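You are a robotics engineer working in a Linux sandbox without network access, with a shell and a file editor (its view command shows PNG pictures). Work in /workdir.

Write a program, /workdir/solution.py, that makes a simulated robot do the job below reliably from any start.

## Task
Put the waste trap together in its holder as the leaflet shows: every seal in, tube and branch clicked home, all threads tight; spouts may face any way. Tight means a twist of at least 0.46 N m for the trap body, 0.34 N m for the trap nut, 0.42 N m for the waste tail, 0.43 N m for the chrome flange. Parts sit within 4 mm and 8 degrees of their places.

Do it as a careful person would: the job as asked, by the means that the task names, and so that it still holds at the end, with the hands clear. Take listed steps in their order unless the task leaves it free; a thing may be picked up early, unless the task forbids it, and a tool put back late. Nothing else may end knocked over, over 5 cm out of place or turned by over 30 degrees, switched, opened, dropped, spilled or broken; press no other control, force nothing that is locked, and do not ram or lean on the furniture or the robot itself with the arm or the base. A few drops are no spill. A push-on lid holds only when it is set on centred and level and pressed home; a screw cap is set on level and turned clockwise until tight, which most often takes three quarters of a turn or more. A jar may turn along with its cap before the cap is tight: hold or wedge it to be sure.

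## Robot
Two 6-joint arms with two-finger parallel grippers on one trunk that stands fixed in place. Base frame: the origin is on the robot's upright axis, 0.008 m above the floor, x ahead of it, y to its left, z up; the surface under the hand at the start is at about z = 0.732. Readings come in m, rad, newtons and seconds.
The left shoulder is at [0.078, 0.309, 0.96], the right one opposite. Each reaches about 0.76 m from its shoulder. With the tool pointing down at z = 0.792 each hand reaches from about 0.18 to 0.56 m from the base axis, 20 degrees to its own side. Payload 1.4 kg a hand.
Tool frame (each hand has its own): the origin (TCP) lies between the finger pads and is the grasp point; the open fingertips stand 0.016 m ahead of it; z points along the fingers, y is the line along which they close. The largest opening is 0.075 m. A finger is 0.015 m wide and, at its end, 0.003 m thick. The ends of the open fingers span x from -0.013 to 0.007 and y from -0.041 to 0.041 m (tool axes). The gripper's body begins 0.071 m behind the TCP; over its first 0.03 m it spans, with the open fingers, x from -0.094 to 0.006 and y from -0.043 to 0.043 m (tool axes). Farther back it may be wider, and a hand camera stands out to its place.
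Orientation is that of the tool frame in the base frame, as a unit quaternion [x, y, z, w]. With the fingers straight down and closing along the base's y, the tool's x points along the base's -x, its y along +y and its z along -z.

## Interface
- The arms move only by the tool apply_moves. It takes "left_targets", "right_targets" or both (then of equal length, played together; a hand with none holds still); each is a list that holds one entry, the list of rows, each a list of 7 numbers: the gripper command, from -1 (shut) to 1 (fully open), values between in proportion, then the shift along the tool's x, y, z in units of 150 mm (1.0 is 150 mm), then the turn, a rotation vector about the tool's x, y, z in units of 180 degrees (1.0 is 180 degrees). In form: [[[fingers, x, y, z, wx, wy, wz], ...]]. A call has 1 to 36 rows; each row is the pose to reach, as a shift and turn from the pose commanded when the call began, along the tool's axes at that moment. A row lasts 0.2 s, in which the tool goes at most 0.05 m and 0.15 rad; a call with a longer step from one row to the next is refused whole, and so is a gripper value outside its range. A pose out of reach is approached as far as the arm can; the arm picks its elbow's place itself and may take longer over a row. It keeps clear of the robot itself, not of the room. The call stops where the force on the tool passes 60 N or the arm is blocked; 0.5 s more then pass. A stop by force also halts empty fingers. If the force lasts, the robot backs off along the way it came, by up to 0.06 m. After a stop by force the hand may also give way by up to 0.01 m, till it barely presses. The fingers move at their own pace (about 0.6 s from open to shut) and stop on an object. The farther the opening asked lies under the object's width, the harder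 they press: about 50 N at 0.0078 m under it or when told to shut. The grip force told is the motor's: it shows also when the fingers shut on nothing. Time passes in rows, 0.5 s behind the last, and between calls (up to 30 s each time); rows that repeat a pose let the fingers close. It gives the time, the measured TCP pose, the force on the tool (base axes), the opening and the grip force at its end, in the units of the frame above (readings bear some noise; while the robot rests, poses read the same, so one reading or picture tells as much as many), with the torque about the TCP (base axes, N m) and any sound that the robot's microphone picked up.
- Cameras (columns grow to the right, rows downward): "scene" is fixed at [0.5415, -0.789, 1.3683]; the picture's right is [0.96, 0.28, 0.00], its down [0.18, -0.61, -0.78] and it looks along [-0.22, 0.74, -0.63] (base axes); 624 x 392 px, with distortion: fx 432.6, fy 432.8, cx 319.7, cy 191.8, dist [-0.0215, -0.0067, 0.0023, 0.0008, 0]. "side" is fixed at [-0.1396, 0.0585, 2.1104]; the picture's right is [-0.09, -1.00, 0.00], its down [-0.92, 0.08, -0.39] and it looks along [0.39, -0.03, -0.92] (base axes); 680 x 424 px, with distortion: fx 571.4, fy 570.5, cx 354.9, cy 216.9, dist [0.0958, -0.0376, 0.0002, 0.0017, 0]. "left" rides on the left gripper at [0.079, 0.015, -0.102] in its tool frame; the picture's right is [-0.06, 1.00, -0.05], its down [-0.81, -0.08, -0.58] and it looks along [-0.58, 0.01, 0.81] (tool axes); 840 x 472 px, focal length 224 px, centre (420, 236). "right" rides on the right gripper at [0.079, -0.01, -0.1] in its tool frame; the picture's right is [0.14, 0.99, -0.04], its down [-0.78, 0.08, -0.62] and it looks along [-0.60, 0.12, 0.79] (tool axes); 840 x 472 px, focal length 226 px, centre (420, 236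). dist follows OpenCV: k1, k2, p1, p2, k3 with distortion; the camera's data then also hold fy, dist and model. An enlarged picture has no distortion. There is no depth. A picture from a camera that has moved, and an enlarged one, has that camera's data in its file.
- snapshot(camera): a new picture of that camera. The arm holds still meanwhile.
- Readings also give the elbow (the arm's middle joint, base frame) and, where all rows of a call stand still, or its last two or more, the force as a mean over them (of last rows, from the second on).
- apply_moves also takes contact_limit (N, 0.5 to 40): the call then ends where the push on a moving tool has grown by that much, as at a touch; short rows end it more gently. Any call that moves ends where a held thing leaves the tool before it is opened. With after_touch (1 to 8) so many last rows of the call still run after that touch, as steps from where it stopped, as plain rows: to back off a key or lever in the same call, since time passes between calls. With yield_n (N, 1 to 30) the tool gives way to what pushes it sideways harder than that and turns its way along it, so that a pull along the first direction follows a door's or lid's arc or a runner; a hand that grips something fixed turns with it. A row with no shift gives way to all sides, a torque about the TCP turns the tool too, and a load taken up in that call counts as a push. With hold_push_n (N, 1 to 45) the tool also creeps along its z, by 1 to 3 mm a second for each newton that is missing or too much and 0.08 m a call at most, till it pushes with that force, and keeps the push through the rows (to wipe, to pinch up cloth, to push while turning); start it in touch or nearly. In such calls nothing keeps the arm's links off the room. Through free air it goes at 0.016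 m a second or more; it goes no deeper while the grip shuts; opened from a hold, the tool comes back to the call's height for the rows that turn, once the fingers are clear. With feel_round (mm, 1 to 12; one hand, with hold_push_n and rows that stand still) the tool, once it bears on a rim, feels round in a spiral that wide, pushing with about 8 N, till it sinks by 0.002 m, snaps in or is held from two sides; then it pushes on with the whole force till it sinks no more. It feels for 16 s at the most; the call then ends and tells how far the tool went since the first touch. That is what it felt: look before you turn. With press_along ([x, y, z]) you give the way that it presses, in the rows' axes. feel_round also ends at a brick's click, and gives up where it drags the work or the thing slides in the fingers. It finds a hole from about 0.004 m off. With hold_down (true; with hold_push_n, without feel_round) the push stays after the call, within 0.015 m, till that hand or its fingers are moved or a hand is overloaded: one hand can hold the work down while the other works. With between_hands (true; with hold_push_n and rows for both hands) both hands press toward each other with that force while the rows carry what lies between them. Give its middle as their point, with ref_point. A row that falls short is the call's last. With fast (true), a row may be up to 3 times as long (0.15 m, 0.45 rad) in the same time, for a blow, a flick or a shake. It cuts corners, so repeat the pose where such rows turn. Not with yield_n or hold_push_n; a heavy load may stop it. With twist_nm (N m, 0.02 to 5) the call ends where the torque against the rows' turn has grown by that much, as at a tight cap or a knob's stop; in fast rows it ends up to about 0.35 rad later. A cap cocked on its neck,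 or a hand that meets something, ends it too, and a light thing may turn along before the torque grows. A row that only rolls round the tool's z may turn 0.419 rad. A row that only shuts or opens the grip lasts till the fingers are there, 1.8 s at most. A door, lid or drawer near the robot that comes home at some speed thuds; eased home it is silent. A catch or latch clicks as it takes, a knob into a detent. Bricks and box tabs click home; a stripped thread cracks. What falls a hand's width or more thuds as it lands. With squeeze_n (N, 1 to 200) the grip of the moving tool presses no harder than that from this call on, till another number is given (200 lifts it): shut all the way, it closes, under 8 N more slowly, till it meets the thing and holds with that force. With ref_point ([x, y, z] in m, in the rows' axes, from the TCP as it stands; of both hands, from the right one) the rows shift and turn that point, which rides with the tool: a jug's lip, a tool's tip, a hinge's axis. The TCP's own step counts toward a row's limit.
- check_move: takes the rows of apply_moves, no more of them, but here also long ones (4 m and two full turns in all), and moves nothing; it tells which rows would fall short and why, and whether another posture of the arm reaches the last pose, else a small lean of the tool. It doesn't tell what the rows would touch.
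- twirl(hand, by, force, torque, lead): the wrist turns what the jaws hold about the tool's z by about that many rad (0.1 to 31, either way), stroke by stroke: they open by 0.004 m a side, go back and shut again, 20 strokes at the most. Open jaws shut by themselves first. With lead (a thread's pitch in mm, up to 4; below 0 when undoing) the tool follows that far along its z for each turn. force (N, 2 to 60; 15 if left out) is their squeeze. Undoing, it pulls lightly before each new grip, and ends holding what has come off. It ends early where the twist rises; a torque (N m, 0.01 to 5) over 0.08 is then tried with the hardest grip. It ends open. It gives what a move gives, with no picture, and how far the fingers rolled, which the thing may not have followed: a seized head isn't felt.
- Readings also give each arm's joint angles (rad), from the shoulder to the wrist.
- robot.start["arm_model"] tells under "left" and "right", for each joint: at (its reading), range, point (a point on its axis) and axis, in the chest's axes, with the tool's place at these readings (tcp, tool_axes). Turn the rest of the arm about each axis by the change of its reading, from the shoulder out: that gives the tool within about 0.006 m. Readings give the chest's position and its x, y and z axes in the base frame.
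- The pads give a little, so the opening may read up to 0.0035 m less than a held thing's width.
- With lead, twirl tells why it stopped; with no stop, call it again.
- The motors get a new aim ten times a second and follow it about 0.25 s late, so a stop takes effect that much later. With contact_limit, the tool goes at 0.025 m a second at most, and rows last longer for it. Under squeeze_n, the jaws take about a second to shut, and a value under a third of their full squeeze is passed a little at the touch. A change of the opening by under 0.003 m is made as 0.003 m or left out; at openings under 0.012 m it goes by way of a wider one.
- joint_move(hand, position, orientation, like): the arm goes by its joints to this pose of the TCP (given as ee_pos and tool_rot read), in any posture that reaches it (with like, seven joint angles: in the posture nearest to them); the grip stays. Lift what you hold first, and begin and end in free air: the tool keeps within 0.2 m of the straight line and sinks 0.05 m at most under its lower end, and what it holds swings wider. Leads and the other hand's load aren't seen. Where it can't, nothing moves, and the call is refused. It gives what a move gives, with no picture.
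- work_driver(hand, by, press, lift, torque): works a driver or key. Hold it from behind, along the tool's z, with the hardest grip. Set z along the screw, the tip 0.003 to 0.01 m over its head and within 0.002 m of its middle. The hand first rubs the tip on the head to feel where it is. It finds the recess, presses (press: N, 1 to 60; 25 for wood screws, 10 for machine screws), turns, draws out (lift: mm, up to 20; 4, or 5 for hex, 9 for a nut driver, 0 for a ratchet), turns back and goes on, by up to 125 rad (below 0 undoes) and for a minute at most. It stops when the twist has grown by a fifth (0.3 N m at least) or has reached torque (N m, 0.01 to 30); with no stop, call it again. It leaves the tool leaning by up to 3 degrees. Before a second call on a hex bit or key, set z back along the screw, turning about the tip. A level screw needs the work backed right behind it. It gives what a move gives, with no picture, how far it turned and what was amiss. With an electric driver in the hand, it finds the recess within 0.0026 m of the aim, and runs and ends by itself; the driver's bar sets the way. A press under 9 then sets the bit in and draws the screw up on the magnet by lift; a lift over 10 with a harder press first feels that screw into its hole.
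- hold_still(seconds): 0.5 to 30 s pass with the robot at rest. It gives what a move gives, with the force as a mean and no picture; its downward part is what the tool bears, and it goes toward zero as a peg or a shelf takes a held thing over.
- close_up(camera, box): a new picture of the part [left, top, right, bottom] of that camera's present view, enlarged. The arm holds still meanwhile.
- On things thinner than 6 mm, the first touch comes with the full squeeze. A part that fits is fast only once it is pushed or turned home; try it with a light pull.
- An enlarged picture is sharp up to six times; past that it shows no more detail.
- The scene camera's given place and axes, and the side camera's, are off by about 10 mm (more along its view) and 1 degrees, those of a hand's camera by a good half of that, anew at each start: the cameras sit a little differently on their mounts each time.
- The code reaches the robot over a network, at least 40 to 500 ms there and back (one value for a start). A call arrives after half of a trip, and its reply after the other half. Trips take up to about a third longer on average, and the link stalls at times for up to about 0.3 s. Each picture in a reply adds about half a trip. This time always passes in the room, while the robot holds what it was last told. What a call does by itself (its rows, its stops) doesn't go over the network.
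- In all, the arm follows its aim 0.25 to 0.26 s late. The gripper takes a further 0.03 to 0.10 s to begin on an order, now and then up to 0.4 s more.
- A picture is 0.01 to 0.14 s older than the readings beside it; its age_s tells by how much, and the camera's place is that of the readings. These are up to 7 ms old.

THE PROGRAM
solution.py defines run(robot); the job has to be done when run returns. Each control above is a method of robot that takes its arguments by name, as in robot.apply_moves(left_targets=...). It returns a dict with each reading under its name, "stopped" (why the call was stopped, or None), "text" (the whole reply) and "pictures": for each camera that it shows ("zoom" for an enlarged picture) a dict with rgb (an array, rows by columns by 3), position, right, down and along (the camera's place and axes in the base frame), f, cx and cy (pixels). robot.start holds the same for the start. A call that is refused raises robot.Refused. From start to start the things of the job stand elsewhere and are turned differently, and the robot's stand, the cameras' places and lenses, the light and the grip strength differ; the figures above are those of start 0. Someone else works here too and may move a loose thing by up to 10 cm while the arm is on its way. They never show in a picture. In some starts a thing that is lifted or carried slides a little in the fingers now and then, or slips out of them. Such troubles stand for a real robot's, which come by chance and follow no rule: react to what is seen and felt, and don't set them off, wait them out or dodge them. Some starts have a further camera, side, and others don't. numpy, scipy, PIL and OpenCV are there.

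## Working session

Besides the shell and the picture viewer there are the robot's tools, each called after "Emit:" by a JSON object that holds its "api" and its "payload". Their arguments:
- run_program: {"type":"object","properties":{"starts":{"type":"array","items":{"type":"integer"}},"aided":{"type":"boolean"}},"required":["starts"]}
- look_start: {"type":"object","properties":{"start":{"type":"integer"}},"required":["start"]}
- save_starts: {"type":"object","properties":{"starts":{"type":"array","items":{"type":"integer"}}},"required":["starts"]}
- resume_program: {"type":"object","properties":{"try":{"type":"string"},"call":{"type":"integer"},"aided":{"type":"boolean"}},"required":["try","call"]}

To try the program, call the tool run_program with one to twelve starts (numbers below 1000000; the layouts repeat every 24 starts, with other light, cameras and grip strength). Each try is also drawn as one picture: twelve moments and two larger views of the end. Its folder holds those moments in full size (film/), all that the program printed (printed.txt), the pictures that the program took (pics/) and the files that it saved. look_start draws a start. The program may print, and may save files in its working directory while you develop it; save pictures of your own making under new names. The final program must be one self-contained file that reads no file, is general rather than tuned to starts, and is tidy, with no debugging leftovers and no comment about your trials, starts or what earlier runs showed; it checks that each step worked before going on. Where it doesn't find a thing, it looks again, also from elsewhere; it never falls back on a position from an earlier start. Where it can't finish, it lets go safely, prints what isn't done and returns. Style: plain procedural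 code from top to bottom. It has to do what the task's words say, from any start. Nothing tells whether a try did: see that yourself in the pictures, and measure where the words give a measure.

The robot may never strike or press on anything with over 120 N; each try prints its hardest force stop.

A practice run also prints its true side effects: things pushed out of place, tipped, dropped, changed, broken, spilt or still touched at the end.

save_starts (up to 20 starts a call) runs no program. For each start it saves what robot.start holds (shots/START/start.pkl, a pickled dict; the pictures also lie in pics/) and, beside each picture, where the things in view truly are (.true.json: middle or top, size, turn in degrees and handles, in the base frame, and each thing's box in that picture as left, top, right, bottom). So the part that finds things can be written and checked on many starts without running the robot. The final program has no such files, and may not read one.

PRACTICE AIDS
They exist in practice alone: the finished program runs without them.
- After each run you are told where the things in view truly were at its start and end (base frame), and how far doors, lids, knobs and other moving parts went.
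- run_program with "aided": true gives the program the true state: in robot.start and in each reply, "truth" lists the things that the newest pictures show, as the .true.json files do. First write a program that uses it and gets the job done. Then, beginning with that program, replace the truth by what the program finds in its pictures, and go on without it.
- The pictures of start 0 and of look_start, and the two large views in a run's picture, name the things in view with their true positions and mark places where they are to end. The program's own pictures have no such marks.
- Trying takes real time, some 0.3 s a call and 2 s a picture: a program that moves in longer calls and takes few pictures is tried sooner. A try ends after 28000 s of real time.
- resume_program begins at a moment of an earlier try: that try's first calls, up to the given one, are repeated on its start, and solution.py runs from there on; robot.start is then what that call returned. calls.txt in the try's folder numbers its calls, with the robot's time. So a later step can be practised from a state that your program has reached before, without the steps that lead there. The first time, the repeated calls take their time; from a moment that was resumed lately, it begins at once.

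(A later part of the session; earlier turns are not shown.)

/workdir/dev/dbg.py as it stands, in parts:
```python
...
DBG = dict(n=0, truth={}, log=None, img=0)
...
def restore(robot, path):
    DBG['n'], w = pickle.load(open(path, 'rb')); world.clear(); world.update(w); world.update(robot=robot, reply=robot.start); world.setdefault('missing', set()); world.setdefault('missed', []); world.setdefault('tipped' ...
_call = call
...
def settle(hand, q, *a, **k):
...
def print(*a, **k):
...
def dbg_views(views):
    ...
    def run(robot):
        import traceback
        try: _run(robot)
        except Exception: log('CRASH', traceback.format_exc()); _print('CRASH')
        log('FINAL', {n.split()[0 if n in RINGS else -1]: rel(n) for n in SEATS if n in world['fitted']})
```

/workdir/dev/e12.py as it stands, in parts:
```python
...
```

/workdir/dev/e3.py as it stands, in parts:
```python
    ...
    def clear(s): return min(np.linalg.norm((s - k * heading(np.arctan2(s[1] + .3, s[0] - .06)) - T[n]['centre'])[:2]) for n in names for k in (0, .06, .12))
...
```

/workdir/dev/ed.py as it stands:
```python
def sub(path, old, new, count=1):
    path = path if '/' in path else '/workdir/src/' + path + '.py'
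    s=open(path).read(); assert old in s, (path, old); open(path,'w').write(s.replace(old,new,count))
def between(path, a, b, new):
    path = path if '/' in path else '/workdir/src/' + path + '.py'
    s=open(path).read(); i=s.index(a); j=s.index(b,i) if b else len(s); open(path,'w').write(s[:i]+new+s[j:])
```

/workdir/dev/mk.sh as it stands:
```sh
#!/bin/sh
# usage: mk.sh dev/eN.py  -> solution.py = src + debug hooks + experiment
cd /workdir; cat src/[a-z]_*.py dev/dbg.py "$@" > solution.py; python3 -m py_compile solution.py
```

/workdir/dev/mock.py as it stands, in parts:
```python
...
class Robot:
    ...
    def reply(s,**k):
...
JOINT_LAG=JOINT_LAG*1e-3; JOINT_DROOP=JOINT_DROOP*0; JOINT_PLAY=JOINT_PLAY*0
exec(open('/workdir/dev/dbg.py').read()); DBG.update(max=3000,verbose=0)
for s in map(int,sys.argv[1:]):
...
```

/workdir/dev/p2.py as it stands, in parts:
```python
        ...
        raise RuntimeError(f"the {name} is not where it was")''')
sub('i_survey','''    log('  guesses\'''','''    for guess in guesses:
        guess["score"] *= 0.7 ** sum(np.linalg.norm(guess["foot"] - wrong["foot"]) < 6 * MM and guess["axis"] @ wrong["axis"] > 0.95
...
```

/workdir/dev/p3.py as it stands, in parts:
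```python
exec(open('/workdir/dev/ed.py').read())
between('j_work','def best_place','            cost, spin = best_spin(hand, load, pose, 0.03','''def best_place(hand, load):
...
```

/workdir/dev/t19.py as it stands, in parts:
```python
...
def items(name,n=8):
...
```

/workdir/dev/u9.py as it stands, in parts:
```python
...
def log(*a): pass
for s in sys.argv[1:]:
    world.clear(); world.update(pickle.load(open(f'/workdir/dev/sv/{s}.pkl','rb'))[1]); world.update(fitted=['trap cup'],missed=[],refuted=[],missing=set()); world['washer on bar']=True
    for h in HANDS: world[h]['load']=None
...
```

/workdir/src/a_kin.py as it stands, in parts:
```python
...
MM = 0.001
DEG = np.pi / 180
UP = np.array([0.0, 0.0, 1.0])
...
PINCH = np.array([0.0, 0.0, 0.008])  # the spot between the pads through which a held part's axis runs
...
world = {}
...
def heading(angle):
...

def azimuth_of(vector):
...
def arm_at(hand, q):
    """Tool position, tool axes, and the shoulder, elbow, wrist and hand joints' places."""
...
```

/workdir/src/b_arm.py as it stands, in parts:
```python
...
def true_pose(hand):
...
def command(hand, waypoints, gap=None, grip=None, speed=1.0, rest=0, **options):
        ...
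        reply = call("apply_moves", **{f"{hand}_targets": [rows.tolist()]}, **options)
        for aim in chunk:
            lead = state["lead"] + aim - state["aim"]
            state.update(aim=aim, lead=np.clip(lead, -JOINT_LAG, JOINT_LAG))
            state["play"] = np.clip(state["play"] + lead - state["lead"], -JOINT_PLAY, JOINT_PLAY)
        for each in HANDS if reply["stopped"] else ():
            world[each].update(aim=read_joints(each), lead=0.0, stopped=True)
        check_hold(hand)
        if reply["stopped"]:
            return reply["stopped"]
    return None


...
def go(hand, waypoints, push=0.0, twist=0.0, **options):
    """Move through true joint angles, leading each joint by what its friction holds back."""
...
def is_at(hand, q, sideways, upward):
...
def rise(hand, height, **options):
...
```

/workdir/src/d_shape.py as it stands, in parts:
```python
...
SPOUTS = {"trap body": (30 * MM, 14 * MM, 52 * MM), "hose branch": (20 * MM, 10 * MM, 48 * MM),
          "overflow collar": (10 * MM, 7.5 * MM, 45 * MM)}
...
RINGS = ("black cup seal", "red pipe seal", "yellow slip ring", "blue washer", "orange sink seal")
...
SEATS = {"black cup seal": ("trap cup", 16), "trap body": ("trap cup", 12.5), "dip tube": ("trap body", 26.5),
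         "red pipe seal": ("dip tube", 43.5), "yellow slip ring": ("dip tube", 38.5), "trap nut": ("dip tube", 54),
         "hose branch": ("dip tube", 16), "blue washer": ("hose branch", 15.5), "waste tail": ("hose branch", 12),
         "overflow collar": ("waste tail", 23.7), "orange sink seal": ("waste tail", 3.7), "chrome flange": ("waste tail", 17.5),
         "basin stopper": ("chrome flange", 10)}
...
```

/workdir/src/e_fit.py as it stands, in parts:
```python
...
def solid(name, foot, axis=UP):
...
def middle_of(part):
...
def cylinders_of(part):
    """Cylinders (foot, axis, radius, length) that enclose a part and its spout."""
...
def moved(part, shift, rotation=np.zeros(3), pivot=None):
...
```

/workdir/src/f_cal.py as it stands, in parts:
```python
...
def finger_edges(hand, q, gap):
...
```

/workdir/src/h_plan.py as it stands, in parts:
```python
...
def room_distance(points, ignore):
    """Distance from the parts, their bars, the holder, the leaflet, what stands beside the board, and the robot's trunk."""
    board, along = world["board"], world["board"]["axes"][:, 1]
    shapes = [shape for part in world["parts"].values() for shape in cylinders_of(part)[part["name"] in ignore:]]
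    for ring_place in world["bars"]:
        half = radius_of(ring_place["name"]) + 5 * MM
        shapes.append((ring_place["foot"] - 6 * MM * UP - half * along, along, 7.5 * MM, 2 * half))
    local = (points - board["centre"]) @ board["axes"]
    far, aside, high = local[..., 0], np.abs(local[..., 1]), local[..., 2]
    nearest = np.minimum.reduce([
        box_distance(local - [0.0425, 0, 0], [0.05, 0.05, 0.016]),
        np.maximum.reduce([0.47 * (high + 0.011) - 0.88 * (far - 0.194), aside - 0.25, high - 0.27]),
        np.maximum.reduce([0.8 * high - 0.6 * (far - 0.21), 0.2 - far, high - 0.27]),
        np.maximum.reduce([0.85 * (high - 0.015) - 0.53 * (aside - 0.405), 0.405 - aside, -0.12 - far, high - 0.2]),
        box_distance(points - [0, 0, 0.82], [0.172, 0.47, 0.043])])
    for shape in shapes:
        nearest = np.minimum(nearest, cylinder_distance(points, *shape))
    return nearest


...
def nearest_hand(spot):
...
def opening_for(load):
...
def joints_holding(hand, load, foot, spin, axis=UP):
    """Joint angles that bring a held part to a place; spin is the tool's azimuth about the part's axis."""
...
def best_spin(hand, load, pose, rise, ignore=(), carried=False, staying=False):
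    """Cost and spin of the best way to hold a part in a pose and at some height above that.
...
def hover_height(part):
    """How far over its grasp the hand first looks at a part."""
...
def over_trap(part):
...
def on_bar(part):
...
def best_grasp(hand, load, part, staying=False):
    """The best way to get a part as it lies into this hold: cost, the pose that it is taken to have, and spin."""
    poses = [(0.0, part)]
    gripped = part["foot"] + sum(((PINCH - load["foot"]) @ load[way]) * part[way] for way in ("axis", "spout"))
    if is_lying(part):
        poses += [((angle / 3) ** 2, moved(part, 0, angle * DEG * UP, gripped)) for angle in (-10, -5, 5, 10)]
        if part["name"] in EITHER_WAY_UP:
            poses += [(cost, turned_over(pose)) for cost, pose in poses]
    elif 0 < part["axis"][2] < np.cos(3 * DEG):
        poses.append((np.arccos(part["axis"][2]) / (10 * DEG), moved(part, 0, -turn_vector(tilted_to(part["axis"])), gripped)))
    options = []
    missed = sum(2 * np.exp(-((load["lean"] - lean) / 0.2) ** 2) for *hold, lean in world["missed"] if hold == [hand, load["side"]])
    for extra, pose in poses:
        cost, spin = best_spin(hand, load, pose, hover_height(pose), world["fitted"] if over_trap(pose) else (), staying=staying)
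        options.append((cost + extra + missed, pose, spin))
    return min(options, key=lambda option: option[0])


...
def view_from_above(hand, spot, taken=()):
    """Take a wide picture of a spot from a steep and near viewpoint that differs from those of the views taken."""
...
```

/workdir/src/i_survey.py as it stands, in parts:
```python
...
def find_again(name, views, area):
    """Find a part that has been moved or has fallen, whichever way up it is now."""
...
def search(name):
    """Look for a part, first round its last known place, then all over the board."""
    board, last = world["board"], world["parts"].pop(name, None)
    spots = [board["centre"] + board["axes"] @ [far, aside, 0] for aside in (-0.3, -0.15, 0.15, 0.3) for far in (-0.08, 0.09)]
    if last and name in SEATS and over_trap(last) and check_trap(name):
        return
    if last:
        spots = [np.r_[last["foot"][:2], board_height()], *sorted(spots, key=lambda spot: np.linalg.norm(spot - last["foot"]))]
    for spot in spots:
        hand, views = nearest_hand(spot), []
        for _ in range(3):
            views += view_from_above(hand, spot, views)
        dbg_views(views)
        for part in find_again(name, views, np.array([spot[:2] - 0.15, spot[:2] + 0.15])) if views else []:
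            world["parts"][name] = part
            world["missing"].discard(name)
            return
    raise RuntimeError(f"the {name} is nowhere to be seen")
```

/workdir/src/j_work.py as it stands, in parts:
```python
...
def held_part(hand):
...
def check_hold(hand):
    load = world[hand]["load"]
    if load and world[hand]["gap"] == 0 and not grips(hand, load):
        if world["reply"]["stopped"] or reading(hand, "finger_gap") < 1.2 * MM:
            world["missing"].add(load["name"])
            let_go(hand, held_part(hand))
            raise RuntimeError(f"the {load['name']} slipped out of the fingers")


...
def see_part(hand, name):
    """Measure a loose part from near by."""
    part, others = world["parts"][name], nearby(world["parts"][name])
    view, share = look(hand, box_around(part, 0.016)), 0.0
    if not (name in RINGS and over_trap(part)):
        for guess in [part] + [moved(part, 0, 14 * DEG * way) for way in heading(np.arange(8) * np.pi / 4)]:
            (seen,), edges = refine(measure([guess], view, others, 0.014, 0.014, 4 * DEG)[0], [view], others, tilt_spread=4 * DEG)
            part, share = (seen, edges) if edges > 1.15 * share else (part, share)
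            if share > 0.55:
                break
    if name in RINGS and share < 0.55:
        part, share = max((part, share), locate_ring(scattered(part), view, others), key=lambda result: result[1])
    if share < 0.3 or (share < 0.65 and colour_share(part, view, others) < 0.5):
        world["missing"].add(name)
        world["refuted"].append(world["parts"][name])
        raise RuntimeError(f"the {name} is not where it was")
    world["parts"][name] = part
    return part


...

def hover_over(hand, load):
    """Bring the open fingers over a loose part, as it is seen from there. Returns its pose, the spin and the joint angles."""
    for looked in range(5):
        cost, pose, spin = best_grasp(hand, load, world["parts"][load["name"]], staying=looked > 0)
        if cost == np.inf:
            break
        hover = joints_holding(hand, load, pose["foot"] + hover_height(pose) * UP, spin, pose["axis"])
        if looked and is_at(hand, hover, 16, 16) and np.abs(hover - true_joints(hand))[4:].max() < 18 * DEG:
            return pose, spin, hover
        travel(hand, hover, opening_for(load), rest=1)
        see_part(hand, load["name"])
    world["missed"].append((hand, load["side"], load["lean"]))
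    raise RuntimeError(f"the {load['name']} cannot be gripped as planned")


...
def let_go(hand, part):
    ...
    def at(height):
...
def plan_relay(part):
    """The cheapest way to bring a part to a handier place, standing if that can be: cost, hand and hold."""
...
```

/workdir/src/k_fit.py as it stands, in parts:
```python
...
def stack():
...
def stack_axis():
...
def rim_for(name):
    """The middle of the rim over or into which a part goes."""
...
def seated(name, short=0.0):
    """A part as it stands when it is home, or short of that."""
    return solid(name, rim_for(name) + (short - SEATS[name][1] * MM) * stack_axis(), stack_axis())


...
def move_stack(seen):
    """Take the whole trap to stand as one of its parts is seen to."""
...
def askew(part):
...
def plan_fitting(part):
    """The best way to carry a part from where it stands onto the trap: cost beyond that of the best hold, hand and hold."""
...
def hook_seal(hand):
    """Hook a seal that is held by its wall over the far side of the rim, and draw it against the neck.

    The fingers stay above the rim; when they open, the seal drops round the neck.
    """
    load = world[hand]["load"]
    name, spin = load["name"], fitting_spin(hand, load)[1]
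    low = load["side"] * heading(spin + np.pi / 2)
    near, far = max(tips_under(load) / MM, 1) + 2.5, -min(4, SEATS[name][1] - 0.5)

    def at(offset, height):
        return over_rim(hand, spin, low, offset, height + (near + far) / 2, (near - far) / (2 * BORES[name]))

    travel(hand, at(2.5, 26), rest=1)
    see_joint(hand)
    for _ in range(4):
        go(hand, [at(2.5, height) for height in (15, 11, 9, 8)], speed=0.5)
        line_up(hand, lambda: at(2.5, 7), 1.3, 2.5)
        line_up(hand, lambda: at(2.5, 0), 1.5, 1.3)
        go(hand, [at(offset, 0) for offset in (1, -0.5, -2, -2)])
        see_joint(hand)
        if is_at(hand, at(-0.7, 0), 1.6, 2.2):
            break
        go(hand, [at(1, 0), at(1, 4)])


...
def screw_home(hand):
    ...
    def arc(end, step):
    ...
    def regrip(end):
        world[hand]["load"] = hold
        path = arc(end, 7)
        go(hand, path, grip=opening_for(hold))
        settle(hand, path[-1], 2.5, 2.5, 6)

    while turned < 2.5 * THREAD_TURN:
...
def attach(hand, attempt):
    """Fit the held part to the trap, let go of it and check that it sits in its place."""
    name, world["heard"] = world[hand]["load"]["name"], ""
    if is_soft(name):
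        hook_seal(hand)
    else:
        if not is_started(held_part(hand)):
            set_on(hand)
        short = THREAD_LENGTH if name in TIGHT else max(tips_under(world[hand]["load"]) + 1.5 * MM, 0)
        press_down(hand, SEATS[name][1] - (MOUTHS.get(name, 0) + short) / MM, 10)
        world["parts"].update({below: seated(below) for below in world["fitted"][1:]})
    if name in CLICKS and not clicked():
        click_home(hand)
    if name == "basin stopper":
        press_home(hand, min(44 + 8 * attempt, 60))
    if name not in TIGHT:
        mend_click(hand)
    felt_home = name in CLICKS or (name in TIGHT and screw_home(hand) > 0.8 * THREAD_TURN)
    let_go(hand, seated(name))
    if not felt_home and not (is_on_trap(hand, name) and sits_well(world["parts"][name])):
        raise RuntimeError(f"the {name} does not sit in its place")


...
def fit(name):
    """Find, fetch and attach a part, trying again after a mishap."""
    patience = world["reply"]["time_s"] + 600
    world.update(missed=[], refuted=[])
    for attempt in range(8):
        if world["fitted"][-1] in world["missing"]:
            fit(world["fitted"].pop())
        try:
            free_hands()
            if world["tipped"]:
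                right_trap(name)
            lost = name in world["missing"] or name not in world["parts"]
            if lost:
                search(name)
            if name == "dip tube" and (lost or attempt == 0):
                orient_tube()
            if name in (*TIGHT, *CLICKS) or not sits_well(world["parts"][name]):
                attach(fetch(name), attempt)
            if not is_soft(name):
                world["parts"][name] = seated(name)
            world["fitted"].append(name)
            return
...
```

```bash
cd /workdir && python3 - <<'EOF'
exec(open('/workdir/dev/ed.py').read())
between('i_survey','''    for spot in spots:
        hand, views = nearest_hand(spot), []''',None,'''    found = []
    for spot in spots:
        hand, views = nearest_hand(spot), []
        for _ in range(3):
            views += view_from_above(hand, spot, views)
        dbg_views(views)
        found += find_again(name, views, np.array([spot[:2] - 0.15, spot[:2] + 0.15])) if views else []
        if any(part["score"] > 0.38 or name in RINGS for part in found):
            break
    if not found:
        raise RuntimeError(f"the {name} is nowhere to be seen")
    world["parts"][name] = max(found, key=lambda part: part["score"])
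    world["missing"].discard(name)


def doubt(name):
    """Give up the place at which a part was thought to be."""
    world["missing"].add(name)
    world["refuted"].append(world["parts"][name])
''')
sub('j_work','''        world["missing"].add(name)
        world["refuted"].append(world["parts"][name])
        raise RuntimeError(f"the {name} is not where it was")
''','''        doubt(name)
        raise RuntimeError(f"the {name} is not where it was")
    if name in RINGS and on_bar(part) and part["axis"][2] > np.cos(5 * DEG):
        world["bars"] = [part if bar["name"] == name and np.linalg.norm(bar["foot"] - part["foot"]) < 0.04 else bar for bar in world["bars"]]
''')
sub('j_work','''def hover_over(hand, load):''','''def note_miss(hand, load):
    """Remember a hold that failed. After a few of them the part is looked for anew."""
    world["missed"].append((hand, load["side"], load["lean"]))
    if len(world["missed"]) % 3 == 0:
        doubt(load["name"])


def hover_over(hand, load):''')
sub('j_work','''    world["missed"].append((hand, load["side"], load["lean"]))
    raise RuntimeError(f"the {load['name']} cannot''','''    note_miss(hand, load)
    raise RuntimeError(f"the {load['name']} cannot''')
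sub('j_work','''    world["missed"].append((hand, load["side"], load["lean"]))
    let_go(hand, held_part(hand))
''','''    let_go(hand, held_part(hand))
    note_miss(hand, load)
''')
sub('j_work','''        world["missed"].append((hand, load["side"], load["lean"]))
        rise(''','''        note_miss(hand, load)
        rise(''')
sub('j_work','''        if cost == np.inf:
            raise RuntimeError(f"the {name} is out of reach")''','''        if cost == np.inf:
            doubt(name)
            raise RuntimeError(f"the {name} is out of reach")''')
sub('b_arm','''        if reply["stopped"]:
            return reply["stopped"]
''','''        if reply["stopped"] or "leant on" in reply["text"]:
            return reply["stopped"] or "the arm leant on something"
''')
sub('h_plan','''        cost, spin = best_spin(hand, load, pose, hover_height(pose), world["fitted"] if over_trap(pose) else (), staying=staying)
''','''        ignore = world["fitted"] if over_trap(pose) and not load["side"] else ()
        cost, spin = best_spin(hand, load, pose, hover_height(pose), ignore, staying=staying)
''')
sub('h_plan','''    for ring_place in world["bars"]:
''','''    for name, (height, radius, reach) in SPOUTS.items():
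        if name in world["fitted"] and name not in ignore:  # on the trap a spout may face any way
            shapes.append((world["parts"][name]["foot"] + (height - radius) * UP, UP, reach, 2 * radius))
    for ring_place in world["bars"]:
''')
sub('k_fit','is_at(hand, at(-0.7, 0), 1.6, 2.2)','is_at(hand, at(-0.5, -0.5), 1.9, 2.7)')
EOF
(python3 dev/u9.py 0 1 2 3 4 5 6 7 8 9 10 11 > /tmp/p_new1.txt 2>&1 &  python3 dev/u9.py 12 13 14 15 16 17 18 19 20 21 22 23 > /tmp/p_new2.txt 2>&1; wait); cp /tmp/n /tmp/o; cat /tmp/p_new?.txt > /tmp/n; diff /tmp/o /tmp/n
cat > /tmp/t6.py <<'EOF'
exec(open('/workdir/dev/ld.py').read())
for run,n in [('042_start63',363),('042_start55',416)]:
    cks=sorted(int(os.path.basename(f)[2:-4]) for f in glob.glob(f'/workdir/runs/{run}/ck*.pkl')); ck=max(c for c in cks if c<n)
    world.clear(); world.update(pickle.load(open(f'/workdir/runs/{run}/ck{ck}.pkl','rb'))[1]); world['missed']=[]
    F=sorted(glob.glob(f'/workdir/runs/{run}/m/{n:03d}_*.pkl'),key=lambda f:int(f.split('_')[-1][:-4])); move_stack(pickle.load(open(F[0],'rb'))['after'][-1]); p0=pickle.load(open(F[1],'rb'))['after'][0]; name=p0['name']
    for a in range(0,360,45):
        part=world['parts'][name]=moved(p0,0,a*DEG*UP,rim_for(name)); o=[]
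        for cost,hand,load in (plan_fitting(part),plan_relay(part)):
            if hand:
                c,pose,spin=best_grasp(hand,load,part); q=joints_holding(hand,load,pose['foot'],spin,pose['axis']); tips=finger_edges(hand,q,0.003)[0]; p,A,_=arm_at(hand,q)
                o+=['%.1f'%cost,hand,round(load['lean']/DEG),load['side'],'tilt %d'%(askew(pose)/DEG),'tips %.1f'%((tips[:,2].min()-rim_for(name)[2])*1e3),'pinch-plane %.1f'%((p+A@PINCH-part['foot'])@part['axis']*1e3),'|']
        print(run,a,*o)
EOF
python3 /tmp/t6.py
```

```text
3c3
< 2 tube:l75(15)>r-45(1)>l20(0) tube:l-50(2)>l20(0)
---
> 2 tube:l75(15)>r-45(1)>l20(0) tube:l-50(2)>l20(0) collar:l30(1245)>l25(0)
5,6c5,6
< 4 tube:l-100(16)>l-45(1)>l30(0) tube:l80(20)>r-45(0)>l30(0)
< 5 tube:l-50(1)>l30(0) tube:l-60(4)>l30(0) blue:r50(4) collar:r45(0)>l40(0)
---
> 4 tube:l-85(21)>l-55(1)>l30(0) tube:l100(24)>r-45(0)>l30(0)
> 5 tube:l-50(1)>l30(0) tube:l-75(10)>l-45(0)>l30(0) blue:r50(4) collar:r45(0)>l40(0)
10,11c10,11
< 9 tube:l56(1)>r40(0) tube:r-45(2)>r40(0) stopper:l52(4)
< 10 tube:l-65(3)>l30(0) tube:l-65(9)>l30(0)
---
> 9 tube:l56(1)>r40(0) tube:r-45(3)>r40(0) stopper:l52(4)
> 10 tube:l-65(3)>l30(0) tube:l-90(11)>l-45(0)>l30(0)
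14,18c14,18
< 13 tube:l130(23)>l90(16)>r-45(0)>r35(0) tube:l-50(3)>r35(0)
< 14 tube:l-60(3)>r25(0) tube:r-45(0)>r25(0) stopper:l45(0)>r30(0)
< 15 tube:l105(17)>r-45(1)>l30(0) tube:l-50(1)>l30(0)
< 16 tube:l-45(1)>l20(0) tube:r-40(2)>l20(0)
< 17 tube:l95(16)>r-60(2)>r30(0) tube:l-45(0)>r30(0)
---
> 13 tube:l130(23)>l95(16)>l-65(3)>r35(0) tube:l-50(3)>r35(0)
> 14 tube:l-60(3)>r25(0) tube:r-45(1)>r25(0) stopper:l45(0)>r30(0)
> 15 tube:l105(17)>l-65(4)>l30(0) tube:l-50(1)>l30(0)
> 16 tube:l-45(1)>l20(0) tube:r-45(2)>l20(0)
> 17 tube:l95(16)>l-45(1)>r30(0) tube:l-45(0)>r30(0)
20,21c20,21
< 19 tube:l-45(1)>r35(0) tube:r-45(1)>r35(0)
< 20 tube:l110(22)>l-60(5)>l25(0) tube:r-50(6)>l25(0) blue:r20(0)>l30(0) collar:r45(3)>l30(0)
---
> 19 tube:l-45(1)>r35(0) tube:r-60(6)>r35(0)
> 20 tube:r130(30)>l-60(7)>l25(0) tube:r-50(18)>l25(0) blue:r20(0)>l30(0) collar:r45(3)>l30(0)
23,24c23,24
< 22 tube:l90(16)>r-45(1)>l30(0) tube:l-45(1)>l30(0)
< 23 tube:l75(15)>r-45(1)>l30(0) tube:l-45(1)>l30(0)
---
> 22 tube:l90(16)>l-60(2)>l30(0) tube:l-45(1)>l30(0) collar:l50(5)
> 23 tube:l75(15)>r-45(0)>l30(0) tube:l-45(1)>l30(0)
042_start63 0 4.8 left 30 1 tilt 31 tips 1.7 pinch-plane 9.0 | 4.8 left 40 1 tilt 31 tips 1.7 pinch-plane 9.2 |
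042_start63 45 4.7 left 30 1 tilt 32 tips 1.7 pinch-plane 9.0 | 4.7 left 40 1 tilt 32 tips 1.7 pinch-plane 9.2 |
042_start63 90 4.8 right 35 1 tilt 33 tips 1.7 pinch-plane 9.1 | 4.5 right 45 1 tilt 33 tips 1.7 pinch-plane 9.1 |
042_start63 135 4.6 left 30 -1 tilt 33 tips 1.7 pinch-plane 9.0 | 4.5 left 40 -1 tilt 33 tips 1.7 pinch-plane 9.2 |
042_start63 180 4.6 left 30 -1 tilt 33 tips 1.7 pinch-plane 9.0 | 4.5 left 40 -1 tilt 33 tips 1.7 pinch-plane 9.2 |
042_start63 225 4.9 right 35 -1 tilt 32 tips 1.7 pinch-plane 9.1 | 4.6 right 45 -1 tilt 32 tips 1.7 pinch-plane 9.1 |
042_start63 270 5.3 right 40 -1 tilt 31 tips 1.7 pinch-plane 9.2 | 4.8 right 45 -1 tilt 31 tips 1.7 pinch-plane 9.1 |
042_start63 315 6.6 left 50 1 tilt 31 tips 1.3 pinch-plane 9.0 | 6.2 left 45 1 tilt 31 tips 1.0 pinch-plane 9.1 |
042_start55 0 5.9 left 30 1 tilt 26 tips 0.5 pinch-plane 9.0 | 5.8 left 40 1 tilt 26 tips 0.5 pinch-plane 9.2 |
042_start55 45 5.7 left 25 1 tilt 26 tips 0.5 pinch-plane 8.8 | 5.6 left 45 1 tilt 26 tips 0.6 pinch-plane 9.1 |
042_start55 90 5.7 right 25 1 tilt 26 tips 0.5 pinch-plane 8.8 | 5.6 right 40 1 tilt 26 tips 0.6 pinch-plane 9.2 |
042_start55 135 5.6 right 25 1 tilt 27 tips 0.5 pinch-plane 8.8 | 5.5 right 40 1 tilt 27 tips 0.5 pinch-plane 9.2 |
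042_start55 180 5.5 left 25 -1 tilt 27 tips 0.5 pinch-plane 8.8 | 5.4 left 40 -1 tilt 27 tips 0.6 pinch-plane 9.2 |
042_start55 225 5.6 right 25 -1 tilt 27 tips 0.5 pinch-plane 8.8 | 5.6 right 40 -1 tilt 27 tips 0.5 pinch-plane 9.2 |
042_start55 270 5.6 right 25 -1 tilt 26 tips 0.5 pinch-plane 8.8 | 5.5 right 40 -1 tilt 26 tips 0.6 pinch-plane 9.2 |
042_start55 315 6.1 right 35 -1 tilt 26 tips 0.5 pinch-plane 9.1 | 5.8 right 40 -1 tilt 26 tips 0.5 pinch-plane 9.2 |
```

```bash
cd /workdir && python3 - <<'EOF'
exec(open('/workdir/dev/ed.py').read())
between('h_plan','''    shapes = [shape for part in world["parts"].values()''','''    for ring_place in''','''    shapes = [shape for name, part in world["parts"].items() if name not in world["fitted"] for shape in cylinders_of(part)[name in ignore:]]
    for part in (part for part in stack() if part["name"] not in ignore):
        shapes += cylinders_of(part) + [spout for error in (-20, 20) for spout in cylinders_of(moved(part, 0, error * DEG * UP))[1:]]
''')
sub('k_fit','''    return solid(name, rim_for(name) + (short - SEATS[name][1] * MM) * stack_axis(), stack_axis())
''','''    part = solid(name, rim_for(name) + (short - SEATS[name][1] * MM) * stack_axis(), stack_axis())
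    return dict(part, spout=world["spouts"].get(name, part["spout"]))
''')
sub('k_fit','''        world[hand]["load"] = hold
        path = arc(end, 7)
        go(hand, path, grip=opening_for(hold))
        settle(hand, path[-1], 2.5, 2.5, 6)
''','''        spout, world[hand]["load"] = held_part(hand)["spout"], hold
        path = arc(end, 7)
        go(hand, path, grip=opening_for(hold))
        settle(hand, path[-1], 2.5, 2.5, 6)
        world[hand]["load"] = dict(hold, spout=spout @ true_pose(hand)[1])
''')
sub('k_fit','''    let_go(hand, seated(name))
''','''    world["spouts"][name] = held_part(hand)["spout"]
    let_go(hand, seated(name))
''')
sub('b_arm','missed=[], refuted=[])','missed=[], refuted=[], spouts={})')
sub('/workdir/dev/u9.py',"missing=set());","missing=set(),spouts={n:heading(np.random.default_rng(int(s)+len(n)+100*int(os.environ.get('SEED',0))).uniform(0,7)) for n in SPOUTS});")
sub('/workdir/dev/dbg.py',"world.setdefault('refuted', [])","world.setdefault('refuted', []); world.setdefault('spouts', {})")
sub('/workdir/dev/dbg.py',"        log('FINAL',","        log('SPOUTS', {n: round((azimuth_of(v) / DEG - DBG['truth'][n]['yaw'] + 180) % 360 - 180) for n, v in world['spouts'].items() if n in DBG['truth']})\n        log('FINAL',")
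EOF
grep -n 'spout' src/*.py | grep -v 'd_shape' | cut -c1-170 | head -40
(python3 dev/u9.py 0 1 2 3 4 5 6 7 8 9 10 11 > /tmp/p_new1.txt 2>&1 &  python3 dev/u9.py 12 13 14 15 16 17 18 19 20 21 22 23 > /tmp/p_new2.txt 2>&1; wait); cat /tmp/p_new?.txt > /tmp/n; diff /tmp/o /tmp/n; for k in 1 2 3 4 5 6; do SEED=$k python3 dev/u9.py 2 & SEED=$k python3 dev/u9.py 20; wait; done
```

```text
src/b_arm.py:198:                 missed=[], refuted=[], spouts={})
src/e_fit.py:16:    return dict(name=name, foot=np.array(foot, float), axis=np.array(axis, float), spout=np.zeros(3))
src/e_fit.py:55:    """Cylinders (foot, axis, radius, length) that enclose a part and its spout."""
src/e_fit.py:57:    if part["spout"].any():
src/e_fit.py:59:        shapes.append((part["foot"] + height * part["axis"] + 0.02 * part["spout"], part["spout"], radius, reach - 0.02))
src/e_fit.py:171:    return dict(part, foot=pivot + shift + matrix @ (part["foot"] - pivot), axis=matrix @ part["axis"], spout=matrix @ part["spout"])
src/g_find.py:232:def with_spout(part, views):
src/g_find.py:233:    """Add the direction of a part's spout: the one in which all views show its colour."""
src/g_find.py:243:    return dict(part, spout=ways[ndimage.gaussian_filter1d(match, 1, mode="wrap").argmax()])
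src/g_find.py:249:    parts = [with_spout(part, views) for part in share_out(standing_guesses(feet, views, area), [])]
src/h_plan.py:31:        shapes += cylinders_of(part) + [spout for error in (-20, 20) for spout in cylinders_of(moved(part, 0, error * DEG * UP))[1:]]
src/h_plan.py:170:def by_spout(load):
src/h_plan.py:171:    """The same hold, moved to the end of the part's spout."""
src/h_plan.py:172:    (height, radius, reach), spout = SPOUTS[load["name"]], np.cross(load["axis"], [0, 1, 0])
src/h_plan.py:173:    return dict(load, foot=PINCH - (height + 5 * MM) * load["axis"] - (reach - 6 * MM) * spout, spout=spout, width=2 * radius)
src/h_plan.py:223:    if load["spout"].any() and not carried:
src/h_plan.py:224:        cost += (np.linalg.norm(arm_at(hand, q[0])[1] @ load["spout"] - pose["spout"], axis=1) / (12 * DEG)) ** 4
src/h_plan.py:246:    gripped = part["foot"] + sum(((PINCH - load["foot"]) @ load[way]) * part[way] for way in ("axis", "spout"))
src/i_survey.py:55:    return [with_spout(part, views) for part in share_out(guesses, others) if part["score"] > 0.2]
src/j_work.py:220:    world[hand]["load"] = dict(load, spout=world["parts"].pop(name)["spout"] @ axes,
src/j_work.py:278:    let_go(hand, dict(pose, foot=part["foot"], spout=part["spout"]))
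src/j_work.py:287:    if part["spout"].any() and all(best_grasp(hand, load, part)[0] > 12 for hand in HANDS for load in loads):
src/j_work.py:288:        loads += [by_spout(load) for load in loads]
src/j_work.py:294:            cost += best_place(hand, dict(load, spout=part["spout"] @ axes))[0]
src/k_fit.py:21:    return dict(part, spout=world["spouts"].get(name, part["spout"]))
src/k_fit.py:386:        spout, world[hand]["load"] = held_part(hand)["spout"], hold
src/k_fit.py:390:        world[hand]["load"] = dict(hold, spout=spout @ true_pose(hand)[1])
src/k_fit.py:440:    world["spouts"][name] = held_part(hand)["spout"]
3c3
< 2 tube:l75(15)>r-45(1)>l20(0) tube:l-50(2)>l20(0)
---
> 2 tube:l75(15)>r-45(1)>l20(0) tube:l-50(2)>l20(0) collar:l20(8)
8c8
< 7 tube:l50(1)>r25(0) tube:r-45(0)>r25(0)
---
> 7 tube:l50(1)>l25(0) tube:r-45(0)>r25(0)
10,11c10,11
< 9 tube:l56(1)>r40(0) tube:r-45(2)>r40(0) stopper:l52(4)
< 10 tube:l-65(3)>l30(0) tube:l-65(9)>l30(0)
---
> 9 tube:l56(1)>r40(0) tube:r-45(3)>r40(0) stopper:l52(4)
> 10 tube:l-65(3)>l30(0) tube:l-90(11)>l-45(0)>l30(0)
14c14
< 13 tube:l130(23)>l90(16)>r-45(0)>r35(0) tube:l-50(3)>r35(0)
---
> 13 tube:l130(23)>r95(16)>r-45(1)>r35(0) tube:l-50(3)>r35(0)
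16c16
< 15 tube:l105(17)>r-45(1)>l30(0) tube:l-50(1)>l30(0)
---
> 15 tube:l105(17)>l-65(3)>l30(0) tube:l-50(1)>l30(0)
23c23
< 22 tube:l90(16)>r-45(1)>l30(0) tube:l-45(1)>l30(0)
---
> 22 tube:l90(16)>r-45(1)>l30(0) tube:l-45(1)>l30(0) collar:l50(5)
2 tube:l75(15)>r-45(1)>l20(0) tube:l-50(2)>l20(0)
20 tube:l110(22)>l-80(10)>l-45(1)>l25(0) tube:r-50(6)>l25(0) blue:r20(0)>l30(0) collar:r45(3)>l30(0)
2 tube:l75(15)>r-45(1)>l20(0) tube:l-50(2)>l20(0)
20 tube:l110(22)>l-60(5)>l25(0) tube:r-50(6)>l25(0) blue:r20(0)>l30(0) collar:r45(3)>l30(0)
2 tube:l75(15)>r-45(1)>l20(0) tube:l-50(2)>l20(0)
20 tube:l110(22)>l-65(5)>l25(0) tube:r-50(6)>l25(0) blue:r20(0)>l30(0) collar:r45(3)>l30(0)
20 tube:r110(24)>l-45(1)>l25(0) tube:r-50(7)>l25(0) blue:r20(0)>l30(0) collar:r45(3)>l30(0)
2 tube:l75(15)>r-45(1)>l20(0) tube:l-50(2)>l20(0) collar:l20(5)
2 tube:l75(15)>r-45(1)>l20(0) tube:l-50(2)>l20(0) collar:l20(4)
20 tube:l110(22)>l-60(5)>l25(0) tube:r-50(6)>l25(0) blue:r20(0)>l30(0) collar:r45(3)>l30(0)
2 tube:l75(15)>r-45(1)>l20(0) tube:l-50(2)>l20(0) collar:l30(1245)>l25(0)
20 tube:l110(22)>l-60(5)>l25(0) tube:r-50(6)>l25(0) blue:r20(0)>l30(0) collar:r45(3)>l30(0)
```

```bash
cd /workdir && cat > /tmp/t7.py <<'EOF'
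exec(open('/workdir/dev/ld.py').read())
for s in sys.argv[1:]:
    world.clear(); world.update(pickle.load(open(f'/workdir/dev/sv/{s}.pkl','rb'))[1]); world.update(fitted=['trap cup'],missed=[],refuted=[],missing=set(),spouts={}); world['washer on bar']=True
    cup=world['parts']['trap cup']['foot']
    for name in SEATS:
        part=world['parts'][name]; d=middle_of(part)-cup
        if np.hypot(*d[:2])<.135:
            for sp in [n for n in world['fitted'] if n in SPOUTS]:
                o=[]
                for a in (-60,-40,-20,0,20,40,60):
                    world['parts'][sp]['spout']=heading(azimuth_of(d)+a*DEG); c=plan_fitting(part)[0]
                    o.append(c if c<4.5 else min(c,plan_relay(part)[0]))
                world['parts'][sp]['spout']=np.zeros(3)
                if max(o)>(25 if name=='dip tube' else 5): print(s,name,'dist %.0f'%(1e3*np.hypot(*d[:2])),sp,np.round(o),flush=True)
        world['parts'][name]=seated(name); world['fitted'].append(name)
EOF
(python3 /tmp/t7.py 0 1 2 3 4 5 6 7 8 9 10 11 > /tmp/a1 2>&1 &  python3 /tmp/t7.py 12 13 14 15 16 17 18 19 20 21 22 23 > /tmp/a2 2>&1; wait); cat /tmp/a1 /tmp/a2
```

```text
2 overflow collar dist 104 hose branch [   3.    4.    6. 1245.    6.    4.    2.]
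20 dip tube dist 75 trap body [25. inf inf 30. 30. 23. 22.]
```

```bash
cd /workdir && for r in runs/0[34]*_start{20,44,68,92,2,50}; do [ -d $r/m ] && python3 - $r <<'EOF'
import sys,glob,pickle,numpy as np
F=sorted(glob.glob(sys.argv[1]+'/m/*.pkl'), key=lambda f: int(f.split('_')[-1][:-4]))
if len(F)>25:
    a,b=[pickle.load(open(f,'rb'))['truth'] for f in (F[0],F[-1])]
    az=lambda n:round(np.degrees(np.arctan2(*(np.array(a[n]['centre'])-a['trap cup']['centre'])[1::-1])))
    print(sys.argv[1],{n:(a[n]['yaw'],b[n]['yaw']) for n in ('trap body','hose branch') if n in a},'tube az',az('dip tube'),'collar az',az('overflow collar'))
EOF
done
```

```text
runs/036_start20 {'trap body': (-44.0, 131.0), 'hose branch': (-145.0, 176.0)} tube az -72 collar az -48
runs/041_start44 {'trap body': (-44.0, 99.0), 'hose branch': (-145.0, 173.0)} tube az -72 collar az -48
runs/031_start2 {'trap body': (38.0, -150.0), 'hose branch': (-131.0, -131.0)} tube az 99 collar az -20
runs/033_start2 {'trap body': (38.0, -25.0), 'hose branch': (-131.0, -131.0)} tube az 99 collar az -20
runs/042_start50 {'trap body': (38.0, -169.0), 'hose branch': (-131.0, -174.0)} tube az 99 collar az -20
```

```bash
cd /workdir && python3 - <<'EOF'
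exec(open('/workdir/dev/ed.py').read())
sub('j_work','''        if cost == np.inf:
            doubt(name)''','''        if cost > 100:
            doubt(name)''')
EOF
sh dev/mk.sh dev/e12.py; cat dev/mock.py | head -50; (timeout 500 python3 dev/mock.py 2 | tail -5) & (timeout 500 python3 dev/mock.py 5 | tail -5); wait
```

```text
# offline smoke test: perfect kinematics, vision stubbed.  mock.py start
exec(open('/workdir/dev/ld.py').read())
os.makedirs('/tmp/mock',exist_ok=True); os.chdir('/tmp/mock')
class Robot:
    class Refused(Exception): pass
    def __init__(s):
        s.pose={h:list(arm_at(h,world[h]['aim'])[:2]) for h in HANDS}; s.gap={h:.05 for h in HANDS}; s.t=0; s.turned=0; s.pics=0; s.n=0; s.name=None
    def reply(s,**k):
        r=dict(time_s=s.t,stopped=None,text='heard: snap' if s.name in CLICKS and world['left']['load'] is None and s.n%5==0 or s.name in CLICKS and s.n%7==0 else '',pictures={},truth=[dict(name='trap cup',centre=[0,0,0],foot_top_z=[0,0],tilt=0,yaw=0)])
        for h in HANDS:
            r.update({h+'_ee_pos':s.pose[h][0],h+'_tool_rot':Rotation.from_matrix(s.pose[h][1]).as_quat(),h+'_ft_force':[0,0,2],h+'_ft_torque':[0,0,1.0*(s.turned>15)],h+'_gripper_force':0,h+'_joint angles':[0]*7,
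                      h+'_finger_gap':max(s.gap[h],grip_on(s.name)[1]-.001 if s.name else 0)})
        s.n+=1; return dict(r,**k)
    def apply_moves(s,**k):
        for h in HANDS:
            if h+'_targets' in k:
                rows=np.array(k[h+'_targets'][0]); assert 1<=len(rows)<=36 and np.isfinite(rows).all() and np.abs(rows[:,0]).max()<=1+1e-12,rows
                p0,R0=s.pose[h]; p,R=p0,R0
                for r in rows:
                    p1,R1=p0+R0@r[1:4]*.15,R0@turn(r[4:]*np.pi)
                    assert np.linalg.norm(p1-p)<=.05 and np.linalg.norm(turn_vector(R1@R.T))<=.15,(np.linalg.norm(p1-p),np.linalg.norm(turn_vector(R1@R.T)))
                    if 'twist_nm' in k: s.turned-=turn_vector(R1@R.T)[2]
                    p,R=p1,R1
                s.pose[h]=[p,R]; s.gap[h]=(rows[-1,0]+1)/2*.075; s.t+=.2*len(rows)+.7
        return s.reply()
    def pic(s,h):
        p,R=s.pose[h]; place,frame=world[h]['mount']; A=R@frame; s.pics+=1; s.t+=.3
        return dict(rgb=np.zeros((472,840,3),np.uint8),f=224,cx=420,cy=236,position=p+R@place,right=A[:,0],down=A[:,1],along=A[:,2])
    def snapshot(s,camera): return dict(text='',pictures={camera:s.pic(camera)})
    def close_up(s,camera,box): return dict(text='',pictures={'zoom':s.pic(camera)})
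    def joint_move(s,hand,position,orientation,like): return s.reply()
    def hold_still(s,seconds): s.t+=seconds; return s.reply()
def measure(parts,view,others=(),*a,**k): group_edges(parts,view,others); return parts,.9
def refine(parts,views,others=(),*a,**k): return parts,.9
_cs=colour_share
def colour_share(*a): _cs(*a); return 1.
_lr=locate_ring
def locate_ring(p,*a): return p[0],.9
JOINT_LAG=JOINT_LAG*1e-3; JOINT_DROOP=JOINT_DROOP*0; JOINT_PLAY=JOINT_PLAY*0
exec(open('/workdir/dev/dbg.py').read()); DBG.update(max=3000,verbose=0)
for s in map(int,sys.argv[1:]):
    found(s); world.update(fitted=['trap cup'],missing=set(),heard='',missed=[],tipped=False,popped=False,refuted=[]); world['washer on bar']=True
    for h in HANDS: world[h].update(lead=0.,play=0.,stopped=True,aim=park_joints(h))
    R=world['robot']=Robot(); world['reply']=R.reply(); DBG['calls']=0; out=[]
    for name in SEATS:
        R.name,R.turned=name,0; t0,n0,p0,c0=R.t,R.n,R.pics,time.process_time()
        try: fit(name)
        except RuntimeError as e: _print('ERR',e); world['parts'][name]=seated(name); world['fitted'].append(name)
        out.append('%s %ds %dc %dp cpu%d'%(name.split()[0],R.t-t0,R.n-n0,R.pics-p0,time.process_time()-c0))
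    _print(s,'total',int(R.t),R.n,R.pics,out)
Traceback (most recent call last):
  File "/workdir/dev/mock.py", line 47, in <module>
    try: fit(name)
         ~~~^^^^^^
  File "<string>", line 73, in fit
  File "/workdir/src/k_fit.py", line 472, in fit
    attach(fetch(name), attempt)
           ~~~~~^^^^^^
  File "/workdir/src/j_work.py", line 304, in fetch
    cost, hand, load = plan_fitting(world["parts"][name])
                       ~~~~~~~~~~~~^^^^^^^^^^^^^^^^^^^^^^
  File "/workdir/src/k_fit.py", line 137, in plan_fitting
    cost = fitting_spin(hand, load, 8 * MM)[0] + (load["lean"] / (30 * DEG) - 0.5) ** 2
           ~~~~~~~~~~~~^^^^^^^^^^^^^^^^^^^^
  File "/workdir/src/k_fit.py", line 124, in fitting_spin
    feet = np.linspace(seated(name)["foot"], rim_for(name) + 0.04 * UP, 3)[:, None]
                       ~~~~~~^^^^^^
  File "/workdir/src/k_fit.py", line 21, in seated
    return dict(part, spout=world["spouts"].get(name, part["spout"]))
                            ~~~~~^^^^^^^^^^
KeyError: 'spouts'
Traceback (most recent call last):
  File "/workdir/dev/mock.py", line 47, in <module>
    try: fit(name)
         ~~~^^^^^^
  File "<string>", line 73, in fit
  File "/workdir/src/k_fit.py", line 472, in fit
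    attach(fetch(name), attempt)
           ~~~~~^^^^^^
  File "/workdir/src/j_work.py", line 304, in fetch
    cost, hand, load = plan_fitting(world["parts"][name])
                       ~~~~~~~~~~~~^^^^^^^^^^^^^^^^^^^^^^
  File "/workdir/src/k_fit.py", line 137, in plan_fitting
    cost = fitting_spin(hand, load, 8 * MM)[0] + (load["lean"] / (30 * DEG) - 0.5) ** 2
           ~~~~~~~~~~~~^^^^^^^^^^^^^^^^^^^^
  File "/workdir/src/k_fit.py", line 124, in fitting_spin
    feet = np.linspace(seated(name)["foot"], rim_for(name) + 0.04 * UP, 3)[:, None]
                       ~~~~~~^^^^^^
  File "/workdir/src/k_fit.py", line 21, in seated
    return dict(part, spout=world["spouts"].get(name, part["spout"]))
                            ~~~~~^^^^^^^^^^
KeyError: 'spouts'
```

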